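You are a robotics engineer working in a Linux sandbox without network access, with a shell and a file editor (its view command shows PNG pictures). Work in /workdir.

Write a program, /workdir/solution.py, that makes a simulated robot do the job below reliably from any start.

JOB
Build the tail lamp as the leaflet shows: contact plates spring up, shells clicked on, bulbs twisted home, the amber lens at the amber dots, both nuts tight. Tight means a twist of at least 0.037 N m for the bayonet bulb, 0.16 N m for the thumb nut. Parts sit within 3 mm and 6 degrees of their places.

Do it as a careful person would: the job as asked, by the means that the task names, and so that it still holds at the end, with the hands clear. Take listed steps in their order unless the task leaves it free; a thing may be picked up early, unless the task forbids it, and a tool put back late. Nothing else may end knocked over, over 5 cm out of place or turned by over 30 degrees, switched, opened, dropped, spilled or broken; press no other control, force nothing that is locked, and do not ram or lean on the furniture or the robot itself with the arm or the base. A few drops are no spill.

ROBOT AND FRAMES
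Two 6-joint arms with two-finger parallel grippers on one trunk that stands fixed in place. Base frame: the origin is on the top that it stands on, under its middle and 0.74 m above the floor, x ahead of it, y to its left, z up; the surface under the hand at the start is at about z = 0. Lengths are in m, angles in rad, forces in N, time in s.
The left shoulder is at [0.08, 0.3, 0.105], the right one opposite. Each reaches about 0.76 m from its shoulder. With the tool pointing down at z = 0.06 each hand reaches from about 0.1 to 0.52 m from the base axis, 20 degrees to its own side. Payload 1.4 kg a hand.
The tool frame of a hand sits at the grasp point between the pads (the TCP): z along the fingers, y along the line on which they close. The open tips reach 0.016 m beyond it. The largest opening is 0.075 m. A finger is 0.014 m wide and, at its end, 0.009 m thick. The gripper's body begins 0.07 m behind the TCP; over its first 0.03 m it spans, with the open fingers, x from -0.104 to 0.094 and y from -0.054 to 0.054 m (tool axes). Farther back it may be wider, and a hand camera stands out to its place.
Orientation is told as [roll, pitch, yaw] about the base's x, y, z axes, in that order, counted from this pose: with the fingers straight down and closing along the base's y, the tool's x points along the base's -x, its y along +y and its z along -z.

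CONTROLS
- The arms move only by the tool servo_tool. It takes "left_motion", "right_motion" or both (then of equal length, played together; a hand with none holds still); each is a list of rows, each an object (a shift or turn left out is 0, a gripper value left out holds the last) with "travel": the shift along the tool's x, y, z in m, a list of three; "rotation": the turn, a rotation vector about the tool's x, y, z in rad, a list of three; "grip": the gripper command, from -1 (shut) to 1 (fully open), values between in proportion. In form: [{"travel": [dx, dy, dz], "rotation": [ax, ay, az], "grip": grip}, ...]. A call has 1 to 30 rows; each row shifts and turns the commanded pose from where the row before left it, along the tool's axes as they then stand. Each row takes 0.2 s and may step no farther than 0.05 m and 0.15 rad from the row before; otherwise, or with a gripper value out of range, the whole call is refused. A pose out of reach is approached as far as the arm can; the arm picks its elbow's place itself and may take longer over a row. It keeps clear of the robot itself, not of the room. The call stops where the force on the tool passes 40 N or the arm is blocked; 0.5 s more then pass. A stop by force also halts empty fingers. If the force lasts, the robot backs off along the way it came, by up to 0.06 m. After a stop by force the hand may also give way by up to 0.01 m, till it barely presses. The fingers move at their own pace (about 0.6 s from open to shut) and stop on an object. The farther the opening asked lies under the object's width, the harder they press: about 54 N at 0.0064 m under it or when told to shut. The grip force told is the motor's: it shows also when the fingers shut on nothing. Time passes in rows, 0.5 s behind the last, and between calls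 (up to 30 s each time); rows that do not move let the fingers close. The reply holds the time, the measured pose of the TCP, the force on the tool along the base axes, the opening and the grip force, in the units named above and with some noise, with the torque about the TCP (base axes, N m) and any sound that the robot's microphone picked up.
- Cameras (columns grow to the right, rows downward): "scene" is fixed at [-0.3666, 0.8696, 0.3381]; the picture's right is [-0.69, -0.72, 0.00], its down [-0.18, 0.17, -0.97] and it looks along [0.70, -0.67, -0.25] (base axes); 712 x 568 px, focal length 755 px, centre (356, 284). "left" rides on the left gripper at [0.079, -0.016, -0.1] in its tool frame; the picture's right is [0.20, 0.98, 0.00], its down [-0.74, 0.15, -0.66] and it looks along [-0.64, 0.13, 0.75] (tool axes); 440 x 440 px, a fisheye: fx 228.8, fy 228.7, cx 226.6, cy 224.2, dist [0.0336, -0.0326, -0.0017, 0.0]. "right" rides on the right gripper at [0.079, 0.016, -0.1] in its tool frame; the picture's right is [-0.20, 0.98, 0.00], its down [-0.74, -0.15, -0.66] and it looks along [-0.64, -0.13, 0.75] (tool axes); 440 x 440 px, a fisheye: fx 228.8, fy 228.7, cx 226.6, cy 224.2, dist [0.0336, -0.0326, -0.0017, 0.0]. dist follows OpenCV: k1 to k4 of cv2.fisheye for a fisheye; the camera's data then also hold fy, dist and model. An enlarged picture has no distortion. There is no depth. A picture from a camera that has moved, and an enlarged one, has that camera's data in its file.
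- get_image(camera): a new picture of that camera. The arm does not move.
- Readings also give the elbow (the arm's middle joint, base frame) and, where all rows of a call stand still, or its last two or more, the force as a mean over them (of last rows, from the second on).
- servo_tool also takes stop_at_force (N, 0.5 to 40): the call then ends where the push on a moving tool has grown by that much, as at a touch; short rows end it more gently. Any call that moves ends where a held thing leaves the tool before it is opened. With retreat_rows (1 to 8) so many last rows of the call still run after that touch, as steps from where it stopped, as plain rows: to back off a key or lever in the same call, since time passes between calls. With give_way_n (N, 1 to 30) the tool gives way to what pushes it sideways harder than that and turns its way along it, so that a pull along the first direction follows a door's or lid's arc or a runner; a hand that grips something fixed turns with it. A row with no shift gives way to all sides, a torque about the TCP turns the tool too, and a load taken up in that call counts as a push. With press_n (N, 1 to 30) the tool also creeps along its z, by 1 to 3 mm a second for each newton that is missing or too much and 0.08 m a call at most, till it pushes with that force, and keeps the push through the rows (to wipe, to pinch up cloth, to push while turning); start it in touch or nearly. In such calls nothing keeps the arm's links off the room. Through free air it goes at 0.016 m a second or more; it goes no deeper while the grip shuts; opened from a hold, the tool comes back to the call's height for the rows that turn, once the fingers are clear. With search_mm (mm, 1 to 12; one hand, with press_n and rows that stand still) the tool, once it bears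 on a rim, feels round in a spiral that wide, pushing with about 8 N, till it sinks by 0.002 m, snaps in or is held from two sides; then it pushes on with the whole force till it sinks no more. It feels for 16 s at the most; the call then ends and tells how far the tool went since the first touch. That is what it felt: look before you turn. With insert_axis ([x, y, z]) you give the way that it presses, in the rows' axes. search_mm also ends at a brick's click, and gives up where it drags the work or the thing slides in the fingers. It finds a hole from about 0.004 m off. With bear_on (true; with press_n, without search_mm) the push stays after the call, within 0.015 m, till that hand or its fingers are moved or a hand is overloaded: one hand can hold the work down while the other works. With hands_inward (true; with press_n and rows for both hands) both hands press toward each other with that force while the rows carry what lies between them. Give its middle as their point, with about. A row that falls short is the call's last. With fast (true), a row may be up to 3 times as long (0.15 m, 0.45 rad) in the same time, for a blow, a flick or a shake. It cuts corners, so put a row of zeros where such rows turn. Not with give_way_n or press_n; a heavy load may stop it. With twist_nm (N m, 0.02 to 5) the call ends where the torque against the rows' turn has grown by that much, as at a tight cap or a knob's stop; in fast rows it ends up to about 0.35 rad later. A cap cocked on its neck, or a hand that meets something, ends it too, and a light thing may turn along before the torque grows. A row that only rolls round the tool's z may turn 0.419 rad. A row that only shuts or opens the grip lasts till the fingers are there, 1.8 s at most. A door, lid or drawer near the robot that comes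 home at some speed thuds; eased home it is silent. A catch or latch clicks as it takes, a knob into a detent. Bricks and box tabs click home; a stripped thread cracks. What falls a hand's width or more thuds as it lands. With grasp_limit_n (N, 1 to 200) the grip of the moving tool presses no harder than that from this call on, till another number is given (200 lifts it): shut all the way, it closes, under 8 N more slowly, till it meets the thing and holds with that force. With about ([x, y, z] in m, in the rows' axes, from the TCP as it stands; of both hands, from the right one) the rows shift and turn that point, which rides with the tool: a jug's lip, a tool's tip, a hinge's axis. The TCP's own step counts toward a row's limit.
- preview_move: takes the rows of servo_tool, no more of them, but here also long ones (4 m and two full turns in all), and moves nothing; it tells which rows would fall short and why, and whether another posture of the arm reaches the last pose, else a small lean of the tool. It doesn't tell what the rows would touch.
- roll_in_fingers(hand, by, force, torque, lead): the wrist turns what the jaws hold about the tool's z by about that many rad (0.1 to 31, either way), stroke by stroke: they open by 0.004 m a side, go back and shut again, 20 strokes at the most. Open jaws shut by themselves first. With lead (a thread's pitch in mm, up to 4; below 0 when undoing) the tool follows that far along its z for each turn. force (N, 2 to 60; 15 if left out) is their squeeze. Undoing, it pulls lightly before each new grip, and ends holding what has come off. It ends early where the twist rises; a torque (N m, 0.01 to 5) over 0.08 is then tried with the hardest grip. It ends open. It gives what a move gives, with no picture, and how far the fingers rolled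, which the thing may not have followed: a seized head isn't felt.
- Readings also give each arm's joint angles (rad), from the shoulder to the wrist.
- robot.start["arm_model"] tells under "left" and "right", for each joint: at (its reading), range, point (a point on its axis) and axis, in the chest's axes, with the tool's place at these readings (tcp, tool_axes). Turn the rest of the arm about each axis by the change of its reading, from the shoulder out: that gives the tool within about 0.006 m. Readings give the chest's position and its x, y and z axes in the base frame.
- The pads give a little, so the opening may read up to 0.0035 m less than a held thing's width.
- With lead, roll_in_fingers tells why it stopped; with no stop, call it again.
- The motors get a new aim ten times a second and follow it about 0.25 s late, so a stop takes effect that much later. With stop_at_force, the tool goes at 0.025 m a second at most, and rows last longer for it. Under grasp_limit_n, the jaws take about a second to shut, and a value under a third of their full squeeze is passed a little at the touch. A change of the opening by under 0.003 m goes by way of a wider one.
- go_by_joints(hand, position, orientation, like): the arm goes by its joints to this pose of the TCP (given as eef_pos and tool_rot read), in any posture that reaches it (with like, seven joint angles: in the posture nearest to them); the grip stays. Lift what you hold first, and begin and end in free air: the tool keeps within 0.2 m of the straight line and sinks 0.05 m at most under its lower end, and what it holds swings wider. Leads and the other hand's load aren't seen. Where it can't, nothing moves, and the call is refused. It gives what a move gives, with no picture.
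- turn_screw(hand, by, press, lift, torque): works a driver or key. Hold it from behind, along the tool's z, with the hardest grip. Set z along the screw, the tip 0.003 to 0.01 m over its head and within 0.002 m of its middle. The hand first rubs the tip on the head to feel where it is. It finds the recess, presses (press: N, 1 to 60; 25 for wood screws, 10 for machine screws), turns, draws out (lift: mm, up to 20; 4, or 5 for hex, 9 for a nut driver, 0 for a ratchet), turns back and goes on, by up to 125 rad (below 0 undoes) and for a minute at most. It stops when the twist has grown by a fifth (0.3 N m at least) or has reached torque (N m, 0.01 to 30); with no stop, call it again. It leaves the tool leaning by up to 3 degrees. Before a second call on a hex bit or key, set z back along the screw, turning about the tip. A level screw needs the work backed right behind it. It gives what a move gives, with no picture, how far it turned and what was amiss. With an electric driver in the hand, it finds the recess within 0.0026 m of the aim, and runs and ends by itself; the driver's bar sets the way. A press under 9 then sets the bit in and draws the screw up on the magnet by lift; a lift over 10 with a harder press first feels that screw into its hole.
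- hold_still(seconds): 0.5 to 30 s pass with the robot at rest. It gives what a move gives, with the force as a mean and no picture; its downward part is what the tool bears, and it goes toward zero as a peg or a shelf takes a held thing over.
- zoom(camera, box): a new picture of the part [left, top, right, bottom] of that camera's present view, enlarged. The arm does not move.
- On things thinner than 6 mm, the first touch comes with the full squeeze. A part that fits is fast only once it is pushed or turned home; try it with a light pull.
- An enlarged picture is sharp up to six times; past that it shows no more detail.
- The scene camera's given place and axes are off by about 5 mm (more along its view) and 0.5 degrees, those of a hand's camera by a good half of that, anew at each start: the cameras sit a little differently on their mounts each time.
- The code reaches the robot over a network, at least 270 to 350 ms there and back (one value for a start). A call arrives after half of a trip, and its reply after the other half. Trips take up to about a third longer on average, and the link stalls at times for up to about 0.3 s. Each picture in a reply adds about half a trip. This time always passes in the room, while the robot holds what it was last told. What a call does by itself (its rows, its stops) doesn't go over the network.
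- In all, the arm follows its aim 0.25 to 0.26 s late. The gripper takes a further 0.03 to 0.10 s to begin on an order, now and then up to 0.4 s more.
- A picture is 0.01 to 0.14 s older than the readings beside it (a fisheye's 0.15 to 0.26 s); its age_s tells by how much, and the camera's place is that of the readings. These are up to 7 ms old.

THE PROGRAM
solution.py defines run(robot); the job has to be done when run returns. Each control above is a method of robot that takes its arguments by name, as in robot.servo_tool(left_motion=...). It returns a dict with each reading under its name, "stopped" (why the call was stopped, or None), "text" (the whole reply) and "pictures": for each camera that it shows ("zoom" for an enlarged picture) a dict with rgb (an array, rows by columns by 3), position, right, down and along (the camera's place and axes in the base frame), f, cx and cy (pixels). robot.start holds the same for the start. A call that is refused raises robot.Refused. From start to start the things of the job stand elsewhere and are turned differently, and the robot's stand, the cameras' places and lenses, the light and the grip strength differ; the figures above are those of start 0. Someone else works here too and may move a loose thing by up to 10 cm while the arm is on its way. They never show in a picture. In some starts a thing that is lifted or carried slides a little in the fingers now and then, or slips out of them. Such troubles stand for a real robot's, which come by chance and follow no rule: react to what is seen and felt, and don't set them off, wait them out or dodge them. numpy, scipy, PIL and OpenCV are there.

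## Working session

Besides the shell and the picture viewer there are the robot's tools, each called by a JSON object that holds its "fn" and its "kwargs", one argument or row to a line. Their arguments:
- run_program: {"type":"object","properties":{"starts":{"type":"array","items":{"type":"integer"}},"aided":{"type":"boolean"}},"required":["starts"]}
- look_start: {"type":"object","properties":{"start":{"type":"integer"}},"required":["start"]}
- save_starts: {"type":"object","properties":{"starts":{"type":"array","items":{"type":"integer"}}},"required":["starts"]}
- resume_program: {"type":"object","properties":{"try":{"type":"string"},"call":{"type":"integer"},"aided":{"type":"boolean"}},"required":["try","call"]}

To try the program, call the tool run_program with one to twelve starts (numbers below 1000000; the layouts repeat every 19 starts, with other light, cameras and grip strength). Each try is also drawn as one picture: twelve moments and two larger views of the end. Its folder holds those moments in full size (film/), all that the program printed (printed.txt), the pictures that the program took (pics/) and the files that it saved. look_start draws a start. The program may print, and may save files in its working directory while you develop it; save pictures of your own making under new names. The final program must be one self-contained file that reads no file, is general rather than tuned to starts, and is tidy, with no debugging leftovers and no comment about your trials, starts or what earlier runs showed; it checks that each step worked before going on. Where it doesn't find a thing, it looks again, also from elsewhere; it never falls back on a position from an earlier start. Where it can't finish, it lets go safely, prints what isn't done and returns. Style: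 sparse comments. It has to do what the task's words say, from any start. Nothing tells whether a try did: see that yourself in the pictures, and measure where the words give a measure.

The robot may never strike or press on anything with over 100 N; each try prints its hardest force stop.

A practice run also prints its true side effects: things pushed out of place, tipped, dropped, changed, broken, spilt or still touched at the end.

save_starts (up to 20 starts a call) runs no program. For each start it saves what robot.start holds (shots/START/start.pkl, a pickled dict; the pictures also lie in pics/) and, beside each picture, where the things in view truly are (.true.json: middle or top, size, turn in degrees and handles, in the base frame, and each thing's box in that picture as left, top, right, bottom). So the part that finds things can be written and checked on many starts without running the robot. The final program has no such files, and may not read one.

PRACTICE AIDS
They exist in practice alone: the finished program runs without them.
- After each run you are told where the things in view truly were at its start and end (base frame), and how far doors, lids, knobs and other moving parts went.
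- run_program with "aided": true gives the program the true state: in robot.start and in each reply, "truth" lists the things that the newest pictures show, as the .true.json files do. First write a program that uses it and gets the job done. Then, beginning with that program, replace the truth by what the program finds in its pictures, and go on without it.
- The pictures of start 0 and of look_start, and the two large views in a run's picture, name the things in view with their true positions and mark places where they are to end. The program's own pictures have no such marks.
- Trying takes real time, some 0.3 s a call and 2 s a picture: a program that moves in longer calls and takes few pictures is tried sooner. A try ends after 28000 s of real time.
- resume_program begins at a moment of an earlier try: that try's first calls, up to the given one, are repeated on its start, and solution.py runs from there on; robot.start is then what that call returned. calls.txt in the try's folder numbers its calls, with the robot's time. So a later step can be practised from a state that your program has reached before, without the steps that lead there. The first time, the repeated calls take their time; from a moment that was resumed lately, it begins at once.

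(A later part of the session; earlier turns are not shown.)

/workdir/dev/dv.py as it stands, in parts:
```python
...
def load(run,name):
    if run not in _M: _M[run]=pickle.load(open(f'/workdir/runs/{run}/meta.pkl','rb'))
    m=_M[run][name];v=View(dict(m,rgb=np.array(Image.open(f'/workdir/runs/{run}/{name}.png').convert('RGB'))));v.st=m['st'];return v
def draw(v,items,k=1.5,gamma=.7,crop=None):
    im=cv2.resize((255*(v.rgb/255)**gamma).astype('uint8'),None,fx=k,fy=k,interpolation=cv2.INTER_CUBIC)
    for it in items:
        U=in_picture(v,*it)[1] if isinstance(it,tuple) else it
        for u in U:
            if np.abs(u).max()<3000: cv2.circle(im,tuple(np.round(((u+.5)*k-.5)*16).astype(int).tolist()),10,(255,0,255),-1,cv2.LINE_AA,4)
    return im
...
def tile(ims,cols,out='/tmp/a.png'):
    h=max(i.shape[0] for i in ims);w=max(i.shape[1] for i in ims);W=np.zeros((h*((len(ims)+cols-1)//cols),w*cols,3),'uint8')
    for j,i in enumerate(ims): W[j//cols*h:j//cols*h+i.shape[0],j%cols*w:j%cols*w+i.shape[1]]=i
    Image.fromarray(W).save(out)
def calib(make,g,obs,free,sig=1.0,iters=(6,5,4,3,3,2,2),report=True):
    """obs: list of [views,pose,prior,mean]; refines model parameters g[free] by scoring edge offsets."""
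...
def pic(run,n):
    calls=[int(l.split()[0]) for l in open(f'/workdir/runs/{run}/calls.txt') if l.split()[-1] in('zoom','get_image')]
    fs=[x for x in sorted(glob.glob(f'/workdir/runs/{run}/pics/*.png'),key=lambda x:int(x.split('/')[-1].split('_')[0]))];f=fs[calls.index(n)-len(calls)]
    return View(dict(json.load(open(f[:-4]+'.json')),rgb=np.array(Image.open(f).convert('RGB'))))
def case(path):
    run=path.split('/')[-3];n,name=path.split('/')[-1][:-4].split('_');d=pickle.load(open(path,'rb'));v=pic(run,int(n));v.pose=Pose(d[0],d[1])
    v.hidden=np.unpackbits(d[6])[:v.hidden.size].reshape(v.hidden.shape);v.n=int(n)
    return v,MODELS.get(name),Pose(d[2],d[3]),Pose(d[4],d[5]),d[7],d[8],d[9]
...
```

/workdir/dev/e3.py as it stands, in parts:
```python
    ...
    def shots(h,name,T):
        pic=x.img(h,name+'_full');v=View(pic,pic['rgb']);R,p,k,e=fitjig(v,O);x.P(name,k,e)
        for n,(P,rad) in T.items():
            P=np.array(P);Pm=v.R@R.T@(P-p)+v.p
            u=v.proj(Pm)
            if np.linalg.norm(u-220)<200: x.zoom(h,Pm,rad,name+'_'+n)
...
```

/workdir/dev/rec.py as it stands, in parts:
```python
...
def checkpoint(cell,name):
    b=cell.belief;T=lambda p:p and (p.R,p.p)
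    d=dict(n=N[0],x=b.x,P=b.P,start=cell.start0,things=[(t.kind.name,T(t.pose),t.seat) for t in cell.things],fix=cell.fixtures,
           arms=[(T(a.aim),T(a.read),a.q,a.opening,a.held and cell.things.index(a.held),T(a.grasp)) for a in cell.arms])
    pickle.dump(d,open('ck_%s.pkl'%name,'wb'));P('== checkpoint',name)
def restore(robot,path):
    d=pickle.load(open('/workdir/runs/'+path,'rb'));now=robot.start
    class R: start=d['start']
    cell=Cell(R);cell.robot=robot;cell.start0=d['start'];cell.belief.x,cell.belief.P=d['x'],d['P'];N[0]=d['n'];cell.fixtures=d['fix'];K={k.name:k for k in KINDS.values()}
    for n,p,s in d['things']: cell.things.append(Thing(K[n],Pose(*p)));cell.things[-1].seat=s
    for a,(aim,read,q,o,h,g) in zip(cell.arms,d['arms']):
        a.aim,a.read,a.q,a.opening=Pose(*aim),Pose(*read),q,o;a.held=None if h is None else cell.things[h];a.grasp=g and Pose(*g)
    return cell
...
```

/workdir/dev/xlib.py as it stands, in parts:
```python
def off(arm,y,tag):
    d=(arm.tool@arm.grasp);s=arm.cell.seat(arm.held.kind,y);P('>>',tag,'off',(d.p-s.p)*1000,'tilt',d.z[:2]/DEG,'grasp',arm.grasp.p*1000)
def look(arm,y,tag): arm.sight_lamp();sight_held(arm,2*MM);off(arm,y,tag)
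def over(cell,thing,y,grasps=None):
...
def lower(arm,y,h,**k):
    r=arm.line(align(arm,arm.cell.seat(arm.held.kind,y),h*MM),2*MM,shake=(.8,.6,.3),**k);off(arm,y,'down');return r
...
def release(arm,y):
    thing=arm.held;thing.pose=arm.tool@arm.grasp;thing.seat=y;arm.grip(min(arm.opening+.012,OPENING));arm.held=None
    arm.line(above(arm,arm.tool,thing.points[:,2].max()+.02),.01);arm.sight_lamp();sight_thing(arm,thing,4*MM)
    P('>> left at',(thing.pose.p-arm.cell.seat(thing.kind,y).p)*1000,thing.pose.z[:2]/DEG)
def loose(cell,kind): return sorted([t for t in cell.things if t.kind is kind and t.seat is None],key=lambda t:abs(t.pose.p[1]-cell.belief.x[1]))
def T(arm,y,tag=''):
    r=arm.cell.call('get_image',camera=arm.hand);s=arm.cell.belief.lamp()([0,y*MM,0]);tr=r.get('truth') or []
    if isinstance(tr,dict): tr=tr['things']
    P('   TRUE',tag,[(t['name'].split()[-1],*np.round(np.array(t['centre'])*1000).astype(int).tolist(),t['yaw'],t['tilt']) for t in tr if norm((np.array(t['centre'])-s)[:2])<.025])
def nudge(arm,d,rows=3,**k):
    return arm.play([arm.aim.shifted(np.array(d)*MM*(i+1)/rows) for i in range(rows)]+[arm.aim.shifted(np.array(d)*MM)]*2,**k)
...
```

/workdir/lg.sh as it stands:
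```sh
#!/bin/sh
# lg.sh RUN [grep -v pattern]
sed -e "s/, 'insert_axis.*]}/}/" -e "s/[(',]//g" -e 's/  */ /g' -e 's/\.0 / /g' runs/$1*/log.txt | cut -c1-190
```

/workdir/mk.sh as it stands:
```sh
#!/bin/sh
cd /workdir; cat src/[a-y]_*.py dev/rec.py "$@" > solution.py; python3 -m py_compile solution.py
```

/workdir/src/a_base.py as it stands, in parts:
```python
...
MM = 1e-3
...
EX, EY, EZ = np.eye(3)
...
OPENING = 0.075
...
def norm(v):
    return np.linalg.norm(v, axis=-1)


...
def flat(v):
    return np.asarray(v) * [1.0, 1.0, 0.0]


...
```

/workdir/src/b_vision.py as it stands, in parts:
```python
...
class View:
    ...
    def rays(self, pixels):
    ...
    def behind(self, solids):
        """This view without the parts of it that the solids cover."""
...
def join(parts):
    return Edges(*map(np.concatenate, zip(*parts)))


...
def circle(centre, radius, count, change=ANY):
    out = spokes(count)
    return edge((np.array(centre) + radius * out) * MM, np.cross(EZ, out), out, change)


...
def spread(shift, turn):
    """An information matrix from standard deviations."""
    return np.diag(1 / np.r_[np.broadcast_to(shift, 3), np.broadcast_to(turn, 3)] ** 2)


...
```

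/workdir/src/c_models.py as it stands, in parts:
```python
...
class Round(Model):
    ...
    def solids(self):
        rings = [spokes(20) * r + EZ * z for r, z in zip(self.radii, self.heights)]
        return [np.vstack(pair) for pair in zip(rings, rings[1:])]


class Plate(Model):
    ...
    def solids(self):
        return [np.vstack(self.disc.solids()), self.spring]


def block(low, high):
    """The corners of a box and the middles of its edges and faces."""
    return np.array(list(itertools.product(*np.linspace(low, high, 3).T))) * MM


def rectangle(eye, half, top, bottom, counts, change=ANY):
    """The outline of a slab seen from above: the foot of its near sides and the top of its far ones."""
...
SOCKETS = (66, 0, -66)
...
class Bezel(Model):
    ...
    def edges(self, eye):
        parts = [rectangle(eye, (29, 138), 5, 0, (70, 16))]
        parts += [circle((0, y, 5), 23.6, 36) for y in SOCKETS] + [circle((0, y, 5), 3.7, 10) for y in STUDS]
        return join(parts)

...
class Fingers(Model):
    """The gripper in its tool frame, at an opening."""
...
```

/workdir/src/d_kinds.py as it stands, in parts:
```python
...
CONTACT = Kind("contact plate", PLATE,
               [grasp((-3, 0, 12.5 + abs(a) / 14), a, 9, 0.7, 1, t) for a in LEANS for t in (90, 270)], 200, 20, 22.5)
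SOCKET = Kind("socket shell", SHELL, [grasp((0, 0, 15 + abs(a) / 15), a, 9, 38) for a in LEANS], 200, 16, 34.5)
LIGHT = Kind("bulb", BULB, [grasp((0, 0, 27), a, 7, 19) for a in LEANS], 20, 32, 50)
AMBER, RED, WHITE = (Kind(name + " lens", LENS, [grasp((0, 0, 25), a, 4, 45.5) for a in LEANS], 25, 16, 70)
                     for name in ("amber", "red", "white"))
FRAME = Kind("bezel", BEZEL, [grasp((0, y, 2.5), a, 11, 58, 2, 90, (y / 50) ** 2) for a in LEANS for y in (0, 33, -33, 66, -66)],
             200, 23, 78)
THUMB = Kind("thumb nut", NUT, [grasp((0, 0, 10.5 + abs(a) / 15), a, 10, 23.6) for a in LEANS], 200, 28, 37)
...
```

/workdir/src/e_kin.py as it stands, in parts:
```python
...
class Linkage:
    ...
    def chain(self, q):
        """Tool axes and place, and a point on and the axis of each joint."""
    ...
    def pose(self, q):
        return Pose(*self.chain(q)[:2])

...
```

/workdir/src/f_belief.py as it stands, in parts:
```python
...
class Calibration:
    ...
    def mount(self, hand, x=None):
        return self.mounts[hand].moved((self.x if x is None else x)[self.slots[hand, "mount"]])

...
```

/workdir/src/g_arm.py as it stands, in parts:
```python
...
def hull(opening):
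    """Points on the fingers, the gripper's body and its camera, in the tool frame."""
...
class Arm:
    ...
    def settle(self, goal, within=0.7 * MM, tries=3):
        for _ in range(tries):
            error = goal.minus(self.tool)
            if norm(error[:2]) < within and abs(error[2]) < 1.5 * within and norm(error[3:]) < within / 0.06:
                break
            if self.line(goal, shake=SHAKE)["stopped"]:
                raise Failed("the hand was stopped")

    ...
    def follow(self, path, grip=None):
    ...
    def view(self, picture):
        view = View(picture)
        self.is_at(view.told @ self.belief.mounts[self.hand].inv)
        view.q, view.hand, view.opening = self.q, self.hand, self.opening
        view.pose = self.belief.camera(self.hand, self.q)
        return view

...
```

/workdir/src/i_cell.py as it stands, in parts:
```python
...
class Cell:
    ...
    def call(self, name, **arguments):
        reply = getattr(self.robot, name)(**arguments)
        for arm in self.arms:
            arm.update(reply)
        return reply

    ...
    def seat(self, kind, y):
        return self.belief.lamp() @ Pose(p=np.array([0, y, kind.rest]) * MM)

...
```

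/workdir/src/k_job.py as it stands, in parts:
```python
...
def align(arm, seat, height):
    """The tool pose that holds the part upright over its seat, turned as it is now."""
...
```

```bash
cd /workdir
cat > dev/m17.py <<'EOF'
exec(open('/workdir/dev/dv.py').read())
v,m,p,*_=case('/workdir/runs/017_start12/fit/271_Bezel.pkl')
ims=[draw(pic('017_start12',269),[],1.1),draw(v,[(m,p)],1.1),draw(pic('017_start12',272),[],1.1),draw(pic('017_start12',275),[],1.1),draw(pic('017_start12',278),[],1.1),draw(pic('017_start12',279),[],1.1)]
tile(ims,3)
EOF
python3 dev/m17.py
```

```text
(no output)
```

View /tmp/a.png

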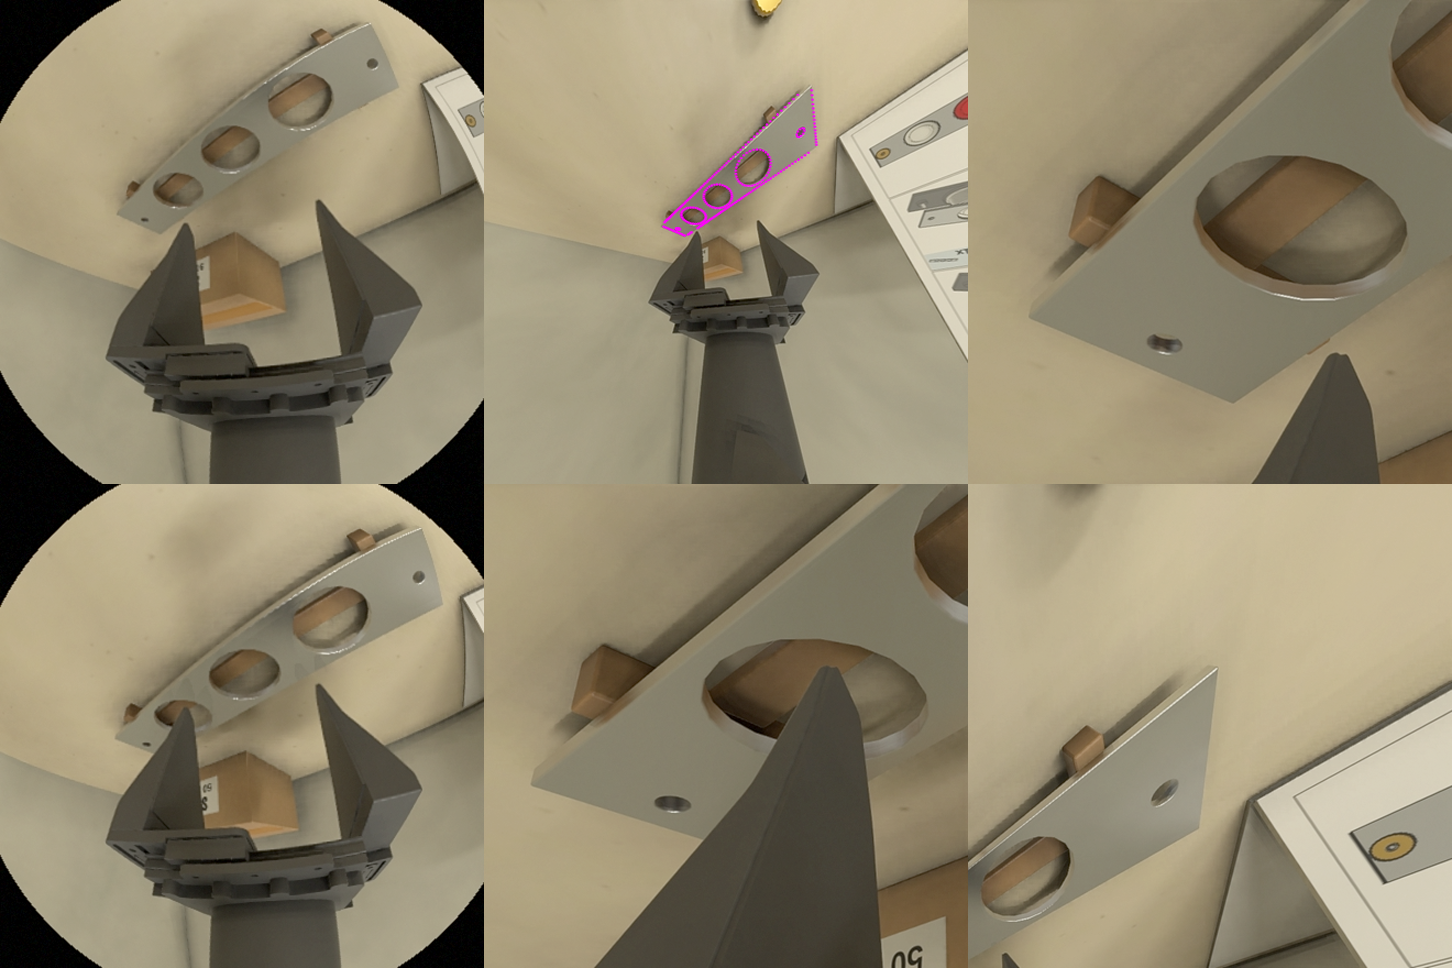

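```bash
cd /workdir && cat > dev/m18.py <<'EOF'
exec(open('/workdir/dev/dv.py').read())
class B(Model):
    radius, height, middle = 100 * MM, 5 * MM, EZ * 2.5 * MM
    def __init__(s,g): s.g=g
    def edges(s,eye):
        g=s.g;parts=[rectangle(eye,(g['w'],g['l']),5,g['b'],(70,16))]
        parts+=[circle((0,y,5),g['R'],36) for y in SOCKETS]+[circle((0,y*g['s'],5),g['r'],14) for y in (1,-1)]
        return join(parts)
obs=[]
for n0,ns in ((271,(269,272,273)),(277,(275,278,279))):
    v,m,p,*_=case(f'/workdir/runs/017_start12/fit/{n0}_Bezel.pkl');vs=[]
    C=v.pose@v.told.inv
    for n in ns:
        w=pic('017_start12',n);w.pose=C@w.told
        q=pic('017_start12',ns[0]);q.pose=C@q.told;q.hidden=q.hidden
        vs.append(w)
    obs.append([vs,p,spread(.005,.05),p])
g=calib(lambda g:B(g),dict(w=29,l=138,b=0,R=23.6,r=3.7,s=125),obs,['w','l','b','R','r','s'],2.0)
tile([draw(v,[(B(g),o[1])],.9) for o in obs for v in o[0][1:]],4)
EOF
python3 dev/m18.py
```

```text
{'w': 28.75, 'l': 137.91, 'b': 0.17, 'R': 23.61, 'r': 4.14, 's': 124.99}
```

View /tmp/a.png

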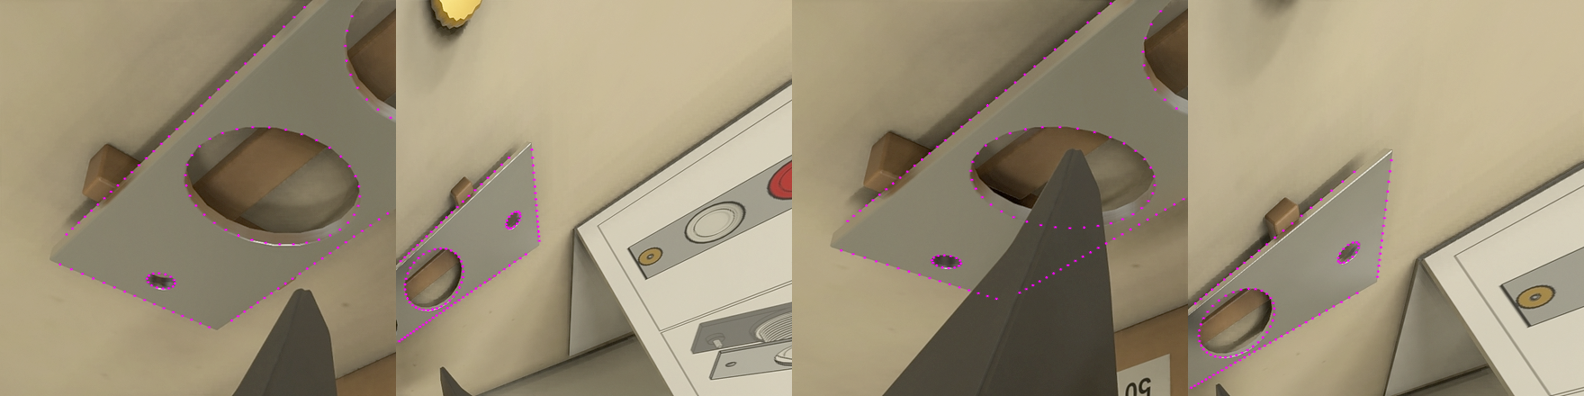

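```bash
cd /workdir && sed -i 's/rectangle(eye, (29, 138), 5, 0, (70, 16))/rectangle(eye, (28.8, 137.9), 5, 0.2, (70, 16))/; s/circle((0, y, 5), 3.7, 10) for y in STUDS/circle((0, y, 5), 4.15, 12) for y in STUDS/' src/c_models.py && cat > dev/x10.py <<'EOF'
START=12
def run(robot):
    cell=restore(robot,'017_start12/ck_bezelseen.pkl');y=0;arm=cell.arms[1];b=loose(cell,FRAME)[0]
    lens=[t for t in cell.things if t.kind is AMBER][0];cell.things.remove(lens)
    arm=over(cell,b,y,[g for g in FRAME.grasps if abs(g.pose.p[1])<.012]);T(arm,y,'over');cell.things.append(lens)
    for h in (35,17): lower(arm,y,h);look(arm,y,'');T(arm,y)
    arm.settle(align(arm,cell.seat(FRAME,y),.017),.5*MM);off(arm,y,'');T(arm,y);checkpoint(cell,'bezel17')
    for h in (10,4,0): lower(arm,y,h);T(arm,y)
    look(arm,y,'');release(arm,y);T(arm,y);checkpoint(cell,'bezel')
    y=-125
    arm=over(cell,loose(cell,THUMB)[1],y,THUMB.grasps[:1]);T(arm,y,'over')
    for i in range(6): nudge(arm,[0,0,-1.7],2);T(arm,y)
    checkpoint(cell,'nuton')
EOF
./mk.sh dev/xlib.py dev/x10.py
```

```text
(no output)
```

{"fn": "resume_program", "kwargs": {
  "try": "017_start12",
  "call": 279,
  "aided": true
}}

```text
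start 12: the program crashed; ended at 397 s after 0 calls; force stops 0; side effects: none; picture: runs/018_start12/film.png
truly, at the start (base frame, m): bulb contact plate middle [0.31, 0.156, 0.007], turned -74.0 degrees; bulb contact plate middle [0.204, 0.115, 0.007], turned -71.0 degrees; bulb contact plate middle [0.247, -0.059, 0.007], turned 132.0 degrees; amber lens middle [0.478, -0.062, 0.031], turned 63.0 degrees; red lens middle [0.491, 0.249, 0.031], turned 111.0 degrees; white lens middle [0.459, 0.03, 0.031], turned -15.0 degrees; bezel middle [0.493, -0.535, 0.017], turned -90.0 degrees; socket shell middle [0.372, 0.262, 0.017], turned 43.0 degrees; bayonet bulb middle [0.224, -0.294, 0.019], turned -67.0 degrees; socket shell middle [0.372, 0.146, 0.017], turned 67.0 degrees; bayonet bulb middle [0.236, -0.445, 0.024], turned 94.0 degrees; socket shell middle [0.378, 0.035, 0.017], turned 118.0 degrees; bayonet bulb middle [0.076, -0.471, 0.019], turned 151.0 degrees; thumb nut middle [0.404, -0.409, 0.008], turned -3.0 degrees; thumb nut middle [0.313, -0.481, 0.008], turned -180.0 degrees; tail lamp back middle [0.36, -0.2, 0.022], turned -90.0 degrees
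truly, at the end (base frame, m): bulb contact plate middle [0.36, -0.265, 0.027], turned -89.0 degrees; bulb contact plate middle [0.36, -0.134, 0.027], turned -60.0 degrees; amber lens middle [0.361, -0.199, 0.047], turned 44.0 degrees; white lens middle [0.459, 0.03, 0.031], turned -15.0 degrees; bezel middle [0.493, -0.535, 0.017], turned -90.0 degrees; socket shell middle [0.372, 0.262, 0.017], turned 43.0 degrees; bayonet bulb middle [0.076, -0.471, 0.019], turned 151.0 degrees; thumb nut middle [0.404, -0.409, 0.008], turned -3.0 degrees; thumb nut middle [0.313, -0.481, 0.008], turned -180.0 degrees; bezel rest middle [0.493, -0.535, 0.007], turned -90.0 degrees; taped shell carton middle [0.655, -0.72, 0.043], turned -95.0 degrees; bulb block middle [0.236, -0.445, 0.009], turned -86.0 degrees; tail lamp back middle [0.361, -0.199, 0.022], turned -90.0 degrees; leaflet middle [0.63, -0.156, 0.133], turned -89.0 degrees
Traceback (most recent call last):
  File "solution.py", line 1186, in run
    arm=over(cell,b,y,[g for g in FRAME.grasps if abs(g.pose.p[1])<.012]);T(arm,y,'over');cell.things.append(lens)
  File "solution.py", line 1156, in over
    P('move',kind.name,move.cost,arm.hand,move.opening,np.arccos(-move.grasp.pose.z[2])/DEG)
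                                                                  ^^^^^^^^^^^^^^^
AttributeError: 'NoneType' object has no attribute 'pose'
```

```bash
cd /workdir && ./lg.sh 018 | sed 's/back 360 -199 22 -90 0)//; s/bulb 36. -199 53 -9. .) shell 36. -199 33 -2. .)//'
```

```text
(no output)
```

```bash
cd /workdir && cat > dev/off.py <<'EOF'
exec(open('/workdir/dev/dv.py').read())
KINDS={'bulb contact plate':CONTACT,'socket shell':SOCKET,'bayonet bulb':LIGHT,'amber lens':AMBER,'red lens':RED,'white lens':WHITE,'bezel':FRAME,'thumb nut':THUMB}
def truth(st):
    out=[]
    for f in glob.glob(f'/workdir/shots/{st%19}/pics/*.true.json'):
        for t in json.load(open(f))['things']:
            if not any(t['name']==o['name'] and norm(np.array(t['centre'])-o['centre'])<.01 for o in out): out.append(t)
    return out
def start(st):
    class R: start=pickle.load(open(f'/workdir/shots/{st%19}/start.pkl','rb'))
    return R
EOF
cat > dev/m19.py <<'EOF'
exec(open('/workdir/dev/off.py').read())
for st in range(19):
    T=truth(st);g=lambda n:[(np.round(np.array(t['centre'][:2])*1000).astype(int).tolist(),int(t['yaw'])) for t in T if t['name']==n]
    print(st,'lamp',g('tail lamp back'),'bezel',g('bezel'),'nuts',g('thumb nut'),'leaf',g('leaflet'))
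EOF
python3 dev/m19.py
```

```text
0 lamp [] bezel [([477, -223], -88)] nuts [([365, -101], 166), ([394, -252], 85)] leaf []
1 lamp [] bezel [([476, -98], -93)] nuts [([259, 15], -108), ([337, -100], 79)] leaf []
2 lamp [] bezel [([479, -640], -96)] nuts [([239, -425], -136), ([386, -603], -16)] leaf []
3 lamp [] bezel [([390, -119], -90)] nuts [([250, -77], -94), ([278, -124], 49)] leaf []
4 lamp [] bezel [([434, -70], -92)] nuts [([423, 105], 151), ([314, -86], 43)] leaf []
5 lamp [] bezel [([476, -149], -91)] nuts [([257, 9], -126), ([404, -174], -163)] leaf []
6 lamp [] bezel [([410, -123], -77)] nuts [([284, -13], -36), ([278, -107], 84)] leaf []
7 lamp [] bezel [([420, -577], -96)] nuts [([203, -401], 132), ([340, -588], 30)] leaf []
8 lamp [] bezel [([486, -251], -88)] nuts [([383, -331], -19), ([378, -265], -159)] leaf []
9 lamp [] bezel [([465, -411], -75)] nuts [([263, -256], 92), ([354, -496], 30)] leaf []
10 lamp [] bezel [([434, -237], -100)] nuts [([235, -64], -119), ([312, -183], 19)] leaf []
11 lamp [] bezel [([468, -595], -94)] nuts [([361, -534], 152), ([398, -683], 87)] leaf []
12 lamp [([360, -200], -90)] bezel [([493, -535], -90)] nuts [([404, -409], -3), ([313, -481], -180)] leaf []
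13 lamp [([360, -300], -90)] bezel [([431, -652], -89)] nuts [([330, -512], -160), ([283, -631], -77)] leaf []
14 lamp [([360, -200], -90)] bezel [([449, -548], -92)] nuts [([481, -275], -117), ([368, -501], -169)] leaf []
15 lamp [] bezel [([429, -258], -93)] nuts [([179, -51], 82), ([243, -309], -125)] leaf []
16 lamp [] bezel [([485, -95], -90)] nuts [([337, -6], -140), ([377, -126], -51)] leaf []
17 lamp [] bezel [([418, -94], -93)] nuts [([333, -60], 170), ([317, -192], 172)] leaf []
18 lamp [] bezel [([485, -495], -90)] nuts [([354, -472], 17), ([407, -485], 20)] leaf []
```

```bash
cd /workdir && cat > dev/m20.py <<'EOF'
exec(open('/workdir/dev/off.py').read())
cell=Cell(start(0));arm=cell.arms[0];L=arm.link
print(np.degrees(L.limits).T, L.lengths,L.shoulder,L.wrist)
A=np.array([t['centre'] for st in range(19) for t in truth(st) if t['name'] in KINDS]);B=A.copy();B[:,1]=abs(B[:,1]);r=norm(flat(B-L.base))
print(B.min(0),B.max(0),np.sort(r)[:5],np.sort(r)[-8:],np.sort(np.degrees(np.arctan2(B[:,1]-.3,B[:,0]-.06)))[[0,1,2,-3,-2,-1]])
v=arm.lens;mount=cell.belief.mounts['left'];v.pose=mount
free=v.behind(Fingers(OPENING).solids()+[block((-80,-35,-200),(-8,35,-100))])
# best down-looking camera at given heights
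rng=np.random.default_rng(0);q=rng.uniform(L.limits[:,0]+.09,L.limits[:,1]-.09,(400000,6));q[:,0]=0;q[:,3]=np.where(rng.random(len(q))<.6,L.limits[3,1]-.09,q[:,3])
R,p,_,_=L.chain(q);c=p+R@mount.p;low=(R[:,2]@hull(OPENING).T).min(1)+p[:,2]
look=R@(mount.R@free.rays([220,120])@mount.R if 0 else free.rays([220,120]));rc=norm(flat(c-L.base))
print('ray',free.rays([220,120]))
for rr in (.12,.2,.3,.38):
  for h in (.25,.3,.35,.4,.45):
    k=np.where((abs(rc-rr)<.02)&(abs(c[:,2]-h)<.015)&(low>.12))[0]
    if len(k):
        i=k[np.argmin(look[k,2])];k0=k[(abs(q[k,5])<.25)&(abs(q[k,4])<.25)];j=k0[np.argmin(look[k0,2])] if len(k0) else i
        print(rr,h,'best',int(np.degrees(np.arccos(-look[i,2]))),np.degrees(q[i]).astype(int),' plain',int(np.degrees(np.arccos(-look[j,2]))),np.degrees(q[j]).astype(int))
EOF
python3 dev/m20.py
```

```text
[[-143.24  -88.    -11.78  -74.23  -88.   -118.  ]
 [ 143.24  118.    161.22  101.77   88.    118.  ]] [0.26 0.25 0.07] [0.02 0.1 ] [-0.04  0.   -0.17]
[0.07 0.   0.01] [0.6  0.72 0.03] [0.08 0.11 0.12 0.12 0.12] [0.52 0.52 0.53 0.54 0.55 0.55 0.57 0.6 ] [-88.37 -86.69 -81.2   79.07  80.54  84.65]
ray [-0.26  0.02  0.97]
0.12 0.25 best 7 [  0 -10  99  96  14  42]  plain 10 [ 0 -7 96 96  0  8]
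0.12 0.3 best 20 [  0 -15  97  96 -23 -29]  plain 28 [  0 -14  84  96  -3  -7]
0.12 0.35 best 33 [  0 -37  97  96  29  70]  plain 47 [  0 -11  63  96  -7  -1]
0.12 0.4 best 39 [   0  -63  100   96  -11 -112]  plain 62 [  0 -15  50  96 -12 -13]
0.12 0.45 best 43 [   0  -52   90   96  -35 -106]  plain 80 [  0 -16  32  96  -2 -12]
0.2 0.25 best 2 [  0 -10  99  96  13  64]  plain 14 [ 0 11 73 96 -5 -4]
0.2 0.3 best 5 [  0 -32 106  96  15 111]  plain 27 [ 0  2 68 96 -4 -6]
0.2 0.35 best 15 [  0 -24  93  96  22  95]  plain 45 [ 0  5 47 96  0  5]
0.2 0.4 best 21 [  0 -30  90  96 -20 -97]  plain 61 [ 0  4 31 96  0 -8]
0.2 0.45 best 28 [   0  -31   81   96  -25 -107]  plain 78 [ 0  2 16 96  0 -8]
0.3 0.25 best 3 [  0   3  85  96 -12 -72]  plain 21 [ 0 27 49 96 -3  0]
0.3 0.3 best 0 [  0   0  82  96 -15 -86]  plain 31 [  0  22  43  96  -8 -10]
0.3 0.35 best 6 [   0  -10   82   96  -15 -103]  plain 50 [  0  19  27  96 -12 -10]
0.3 0.4 best 17 [   0   -7   69   96  -10 -102]  plain 70 [ 0 22  5 96  2 -5]
0.3 0.45 best 22 [   0   -9   65   96  -17 -108]  plain 91 [  0  20   2  80  -7 -11]
0.38 0.25 best 3 [  0  24  59  96 -15 -69]  plain 36 [ 0 43 17 96 -2 -8]
0.38 0.3 best 1 [  0  12  70  96  14 100]  plain 51 [ 0 41  4 96  0  2]
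0.38 0.35 best 5 [   0    2   69   96  -14 -110]  plain 71 [  0  28  10  83  -6 -10]
0.38 0.4 best 15 [   0    9   57   96  -24 -105]  plain 105 [ 0  3 52 33  8 -5]
0.38 0.45 best 21 [   0   10   49   96  -27 -107]  plain 111 [ 0 12 27 42  9 13]
```

```bash
cd /workdir && cat > dev/x11.py <<'EOF'
import json
def run(robot):
    cell=Cell(robot);seen=[];shots=[]
    pickle.dump({k:v for k,v in robot.start.items()},open('start.pkl','wb'))
    for arm in cell.arms:
        side=np.sign(arm.link.base[1])
        stations=[(s,-8,82,96,15,100) for s in (0,-30,-60)]+[(s,12,68,96,-14,-105) for s in (-45,-15,15,45,75)]+[(s,-8,82,96,15,100) for s in (90,60,30)]+[(s,-10,99,96,0,0) for s in (-55,-5,45,90)]
        for q in stations:
            q=np.radians(q)*[side,1,1,1,side,side]
            arm.follow(np.linspace(arm.q,q,30))
            r=cell.call('get_image',camera=arm.hand);v=arm.view(r['pictures'][arm.hand]);shots.append((arm.hand,v.q,v.opening,r['pictures'][arm.hand]))
            tr=r.get('truth') or []
            for t in (tr['things'] if isinstance(tr,dict) else tr):
                if not any(t['name']==o['name'] and norm(np.array(t['centre'])-o['centre'])<.004 for o in seen): seen.append(dict(t,n=len(shots)))
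    json.dump(seen,open('truth.json','w'));pickle.dump(shots,open('shots.pkl','wb'))
EOF
./mk.sh dev/x11.py; df -h /workdir | tail -1; du -sh runs
```

```text
/dev/vda        252G  1.8G   80G   3% /
284M	runs
```

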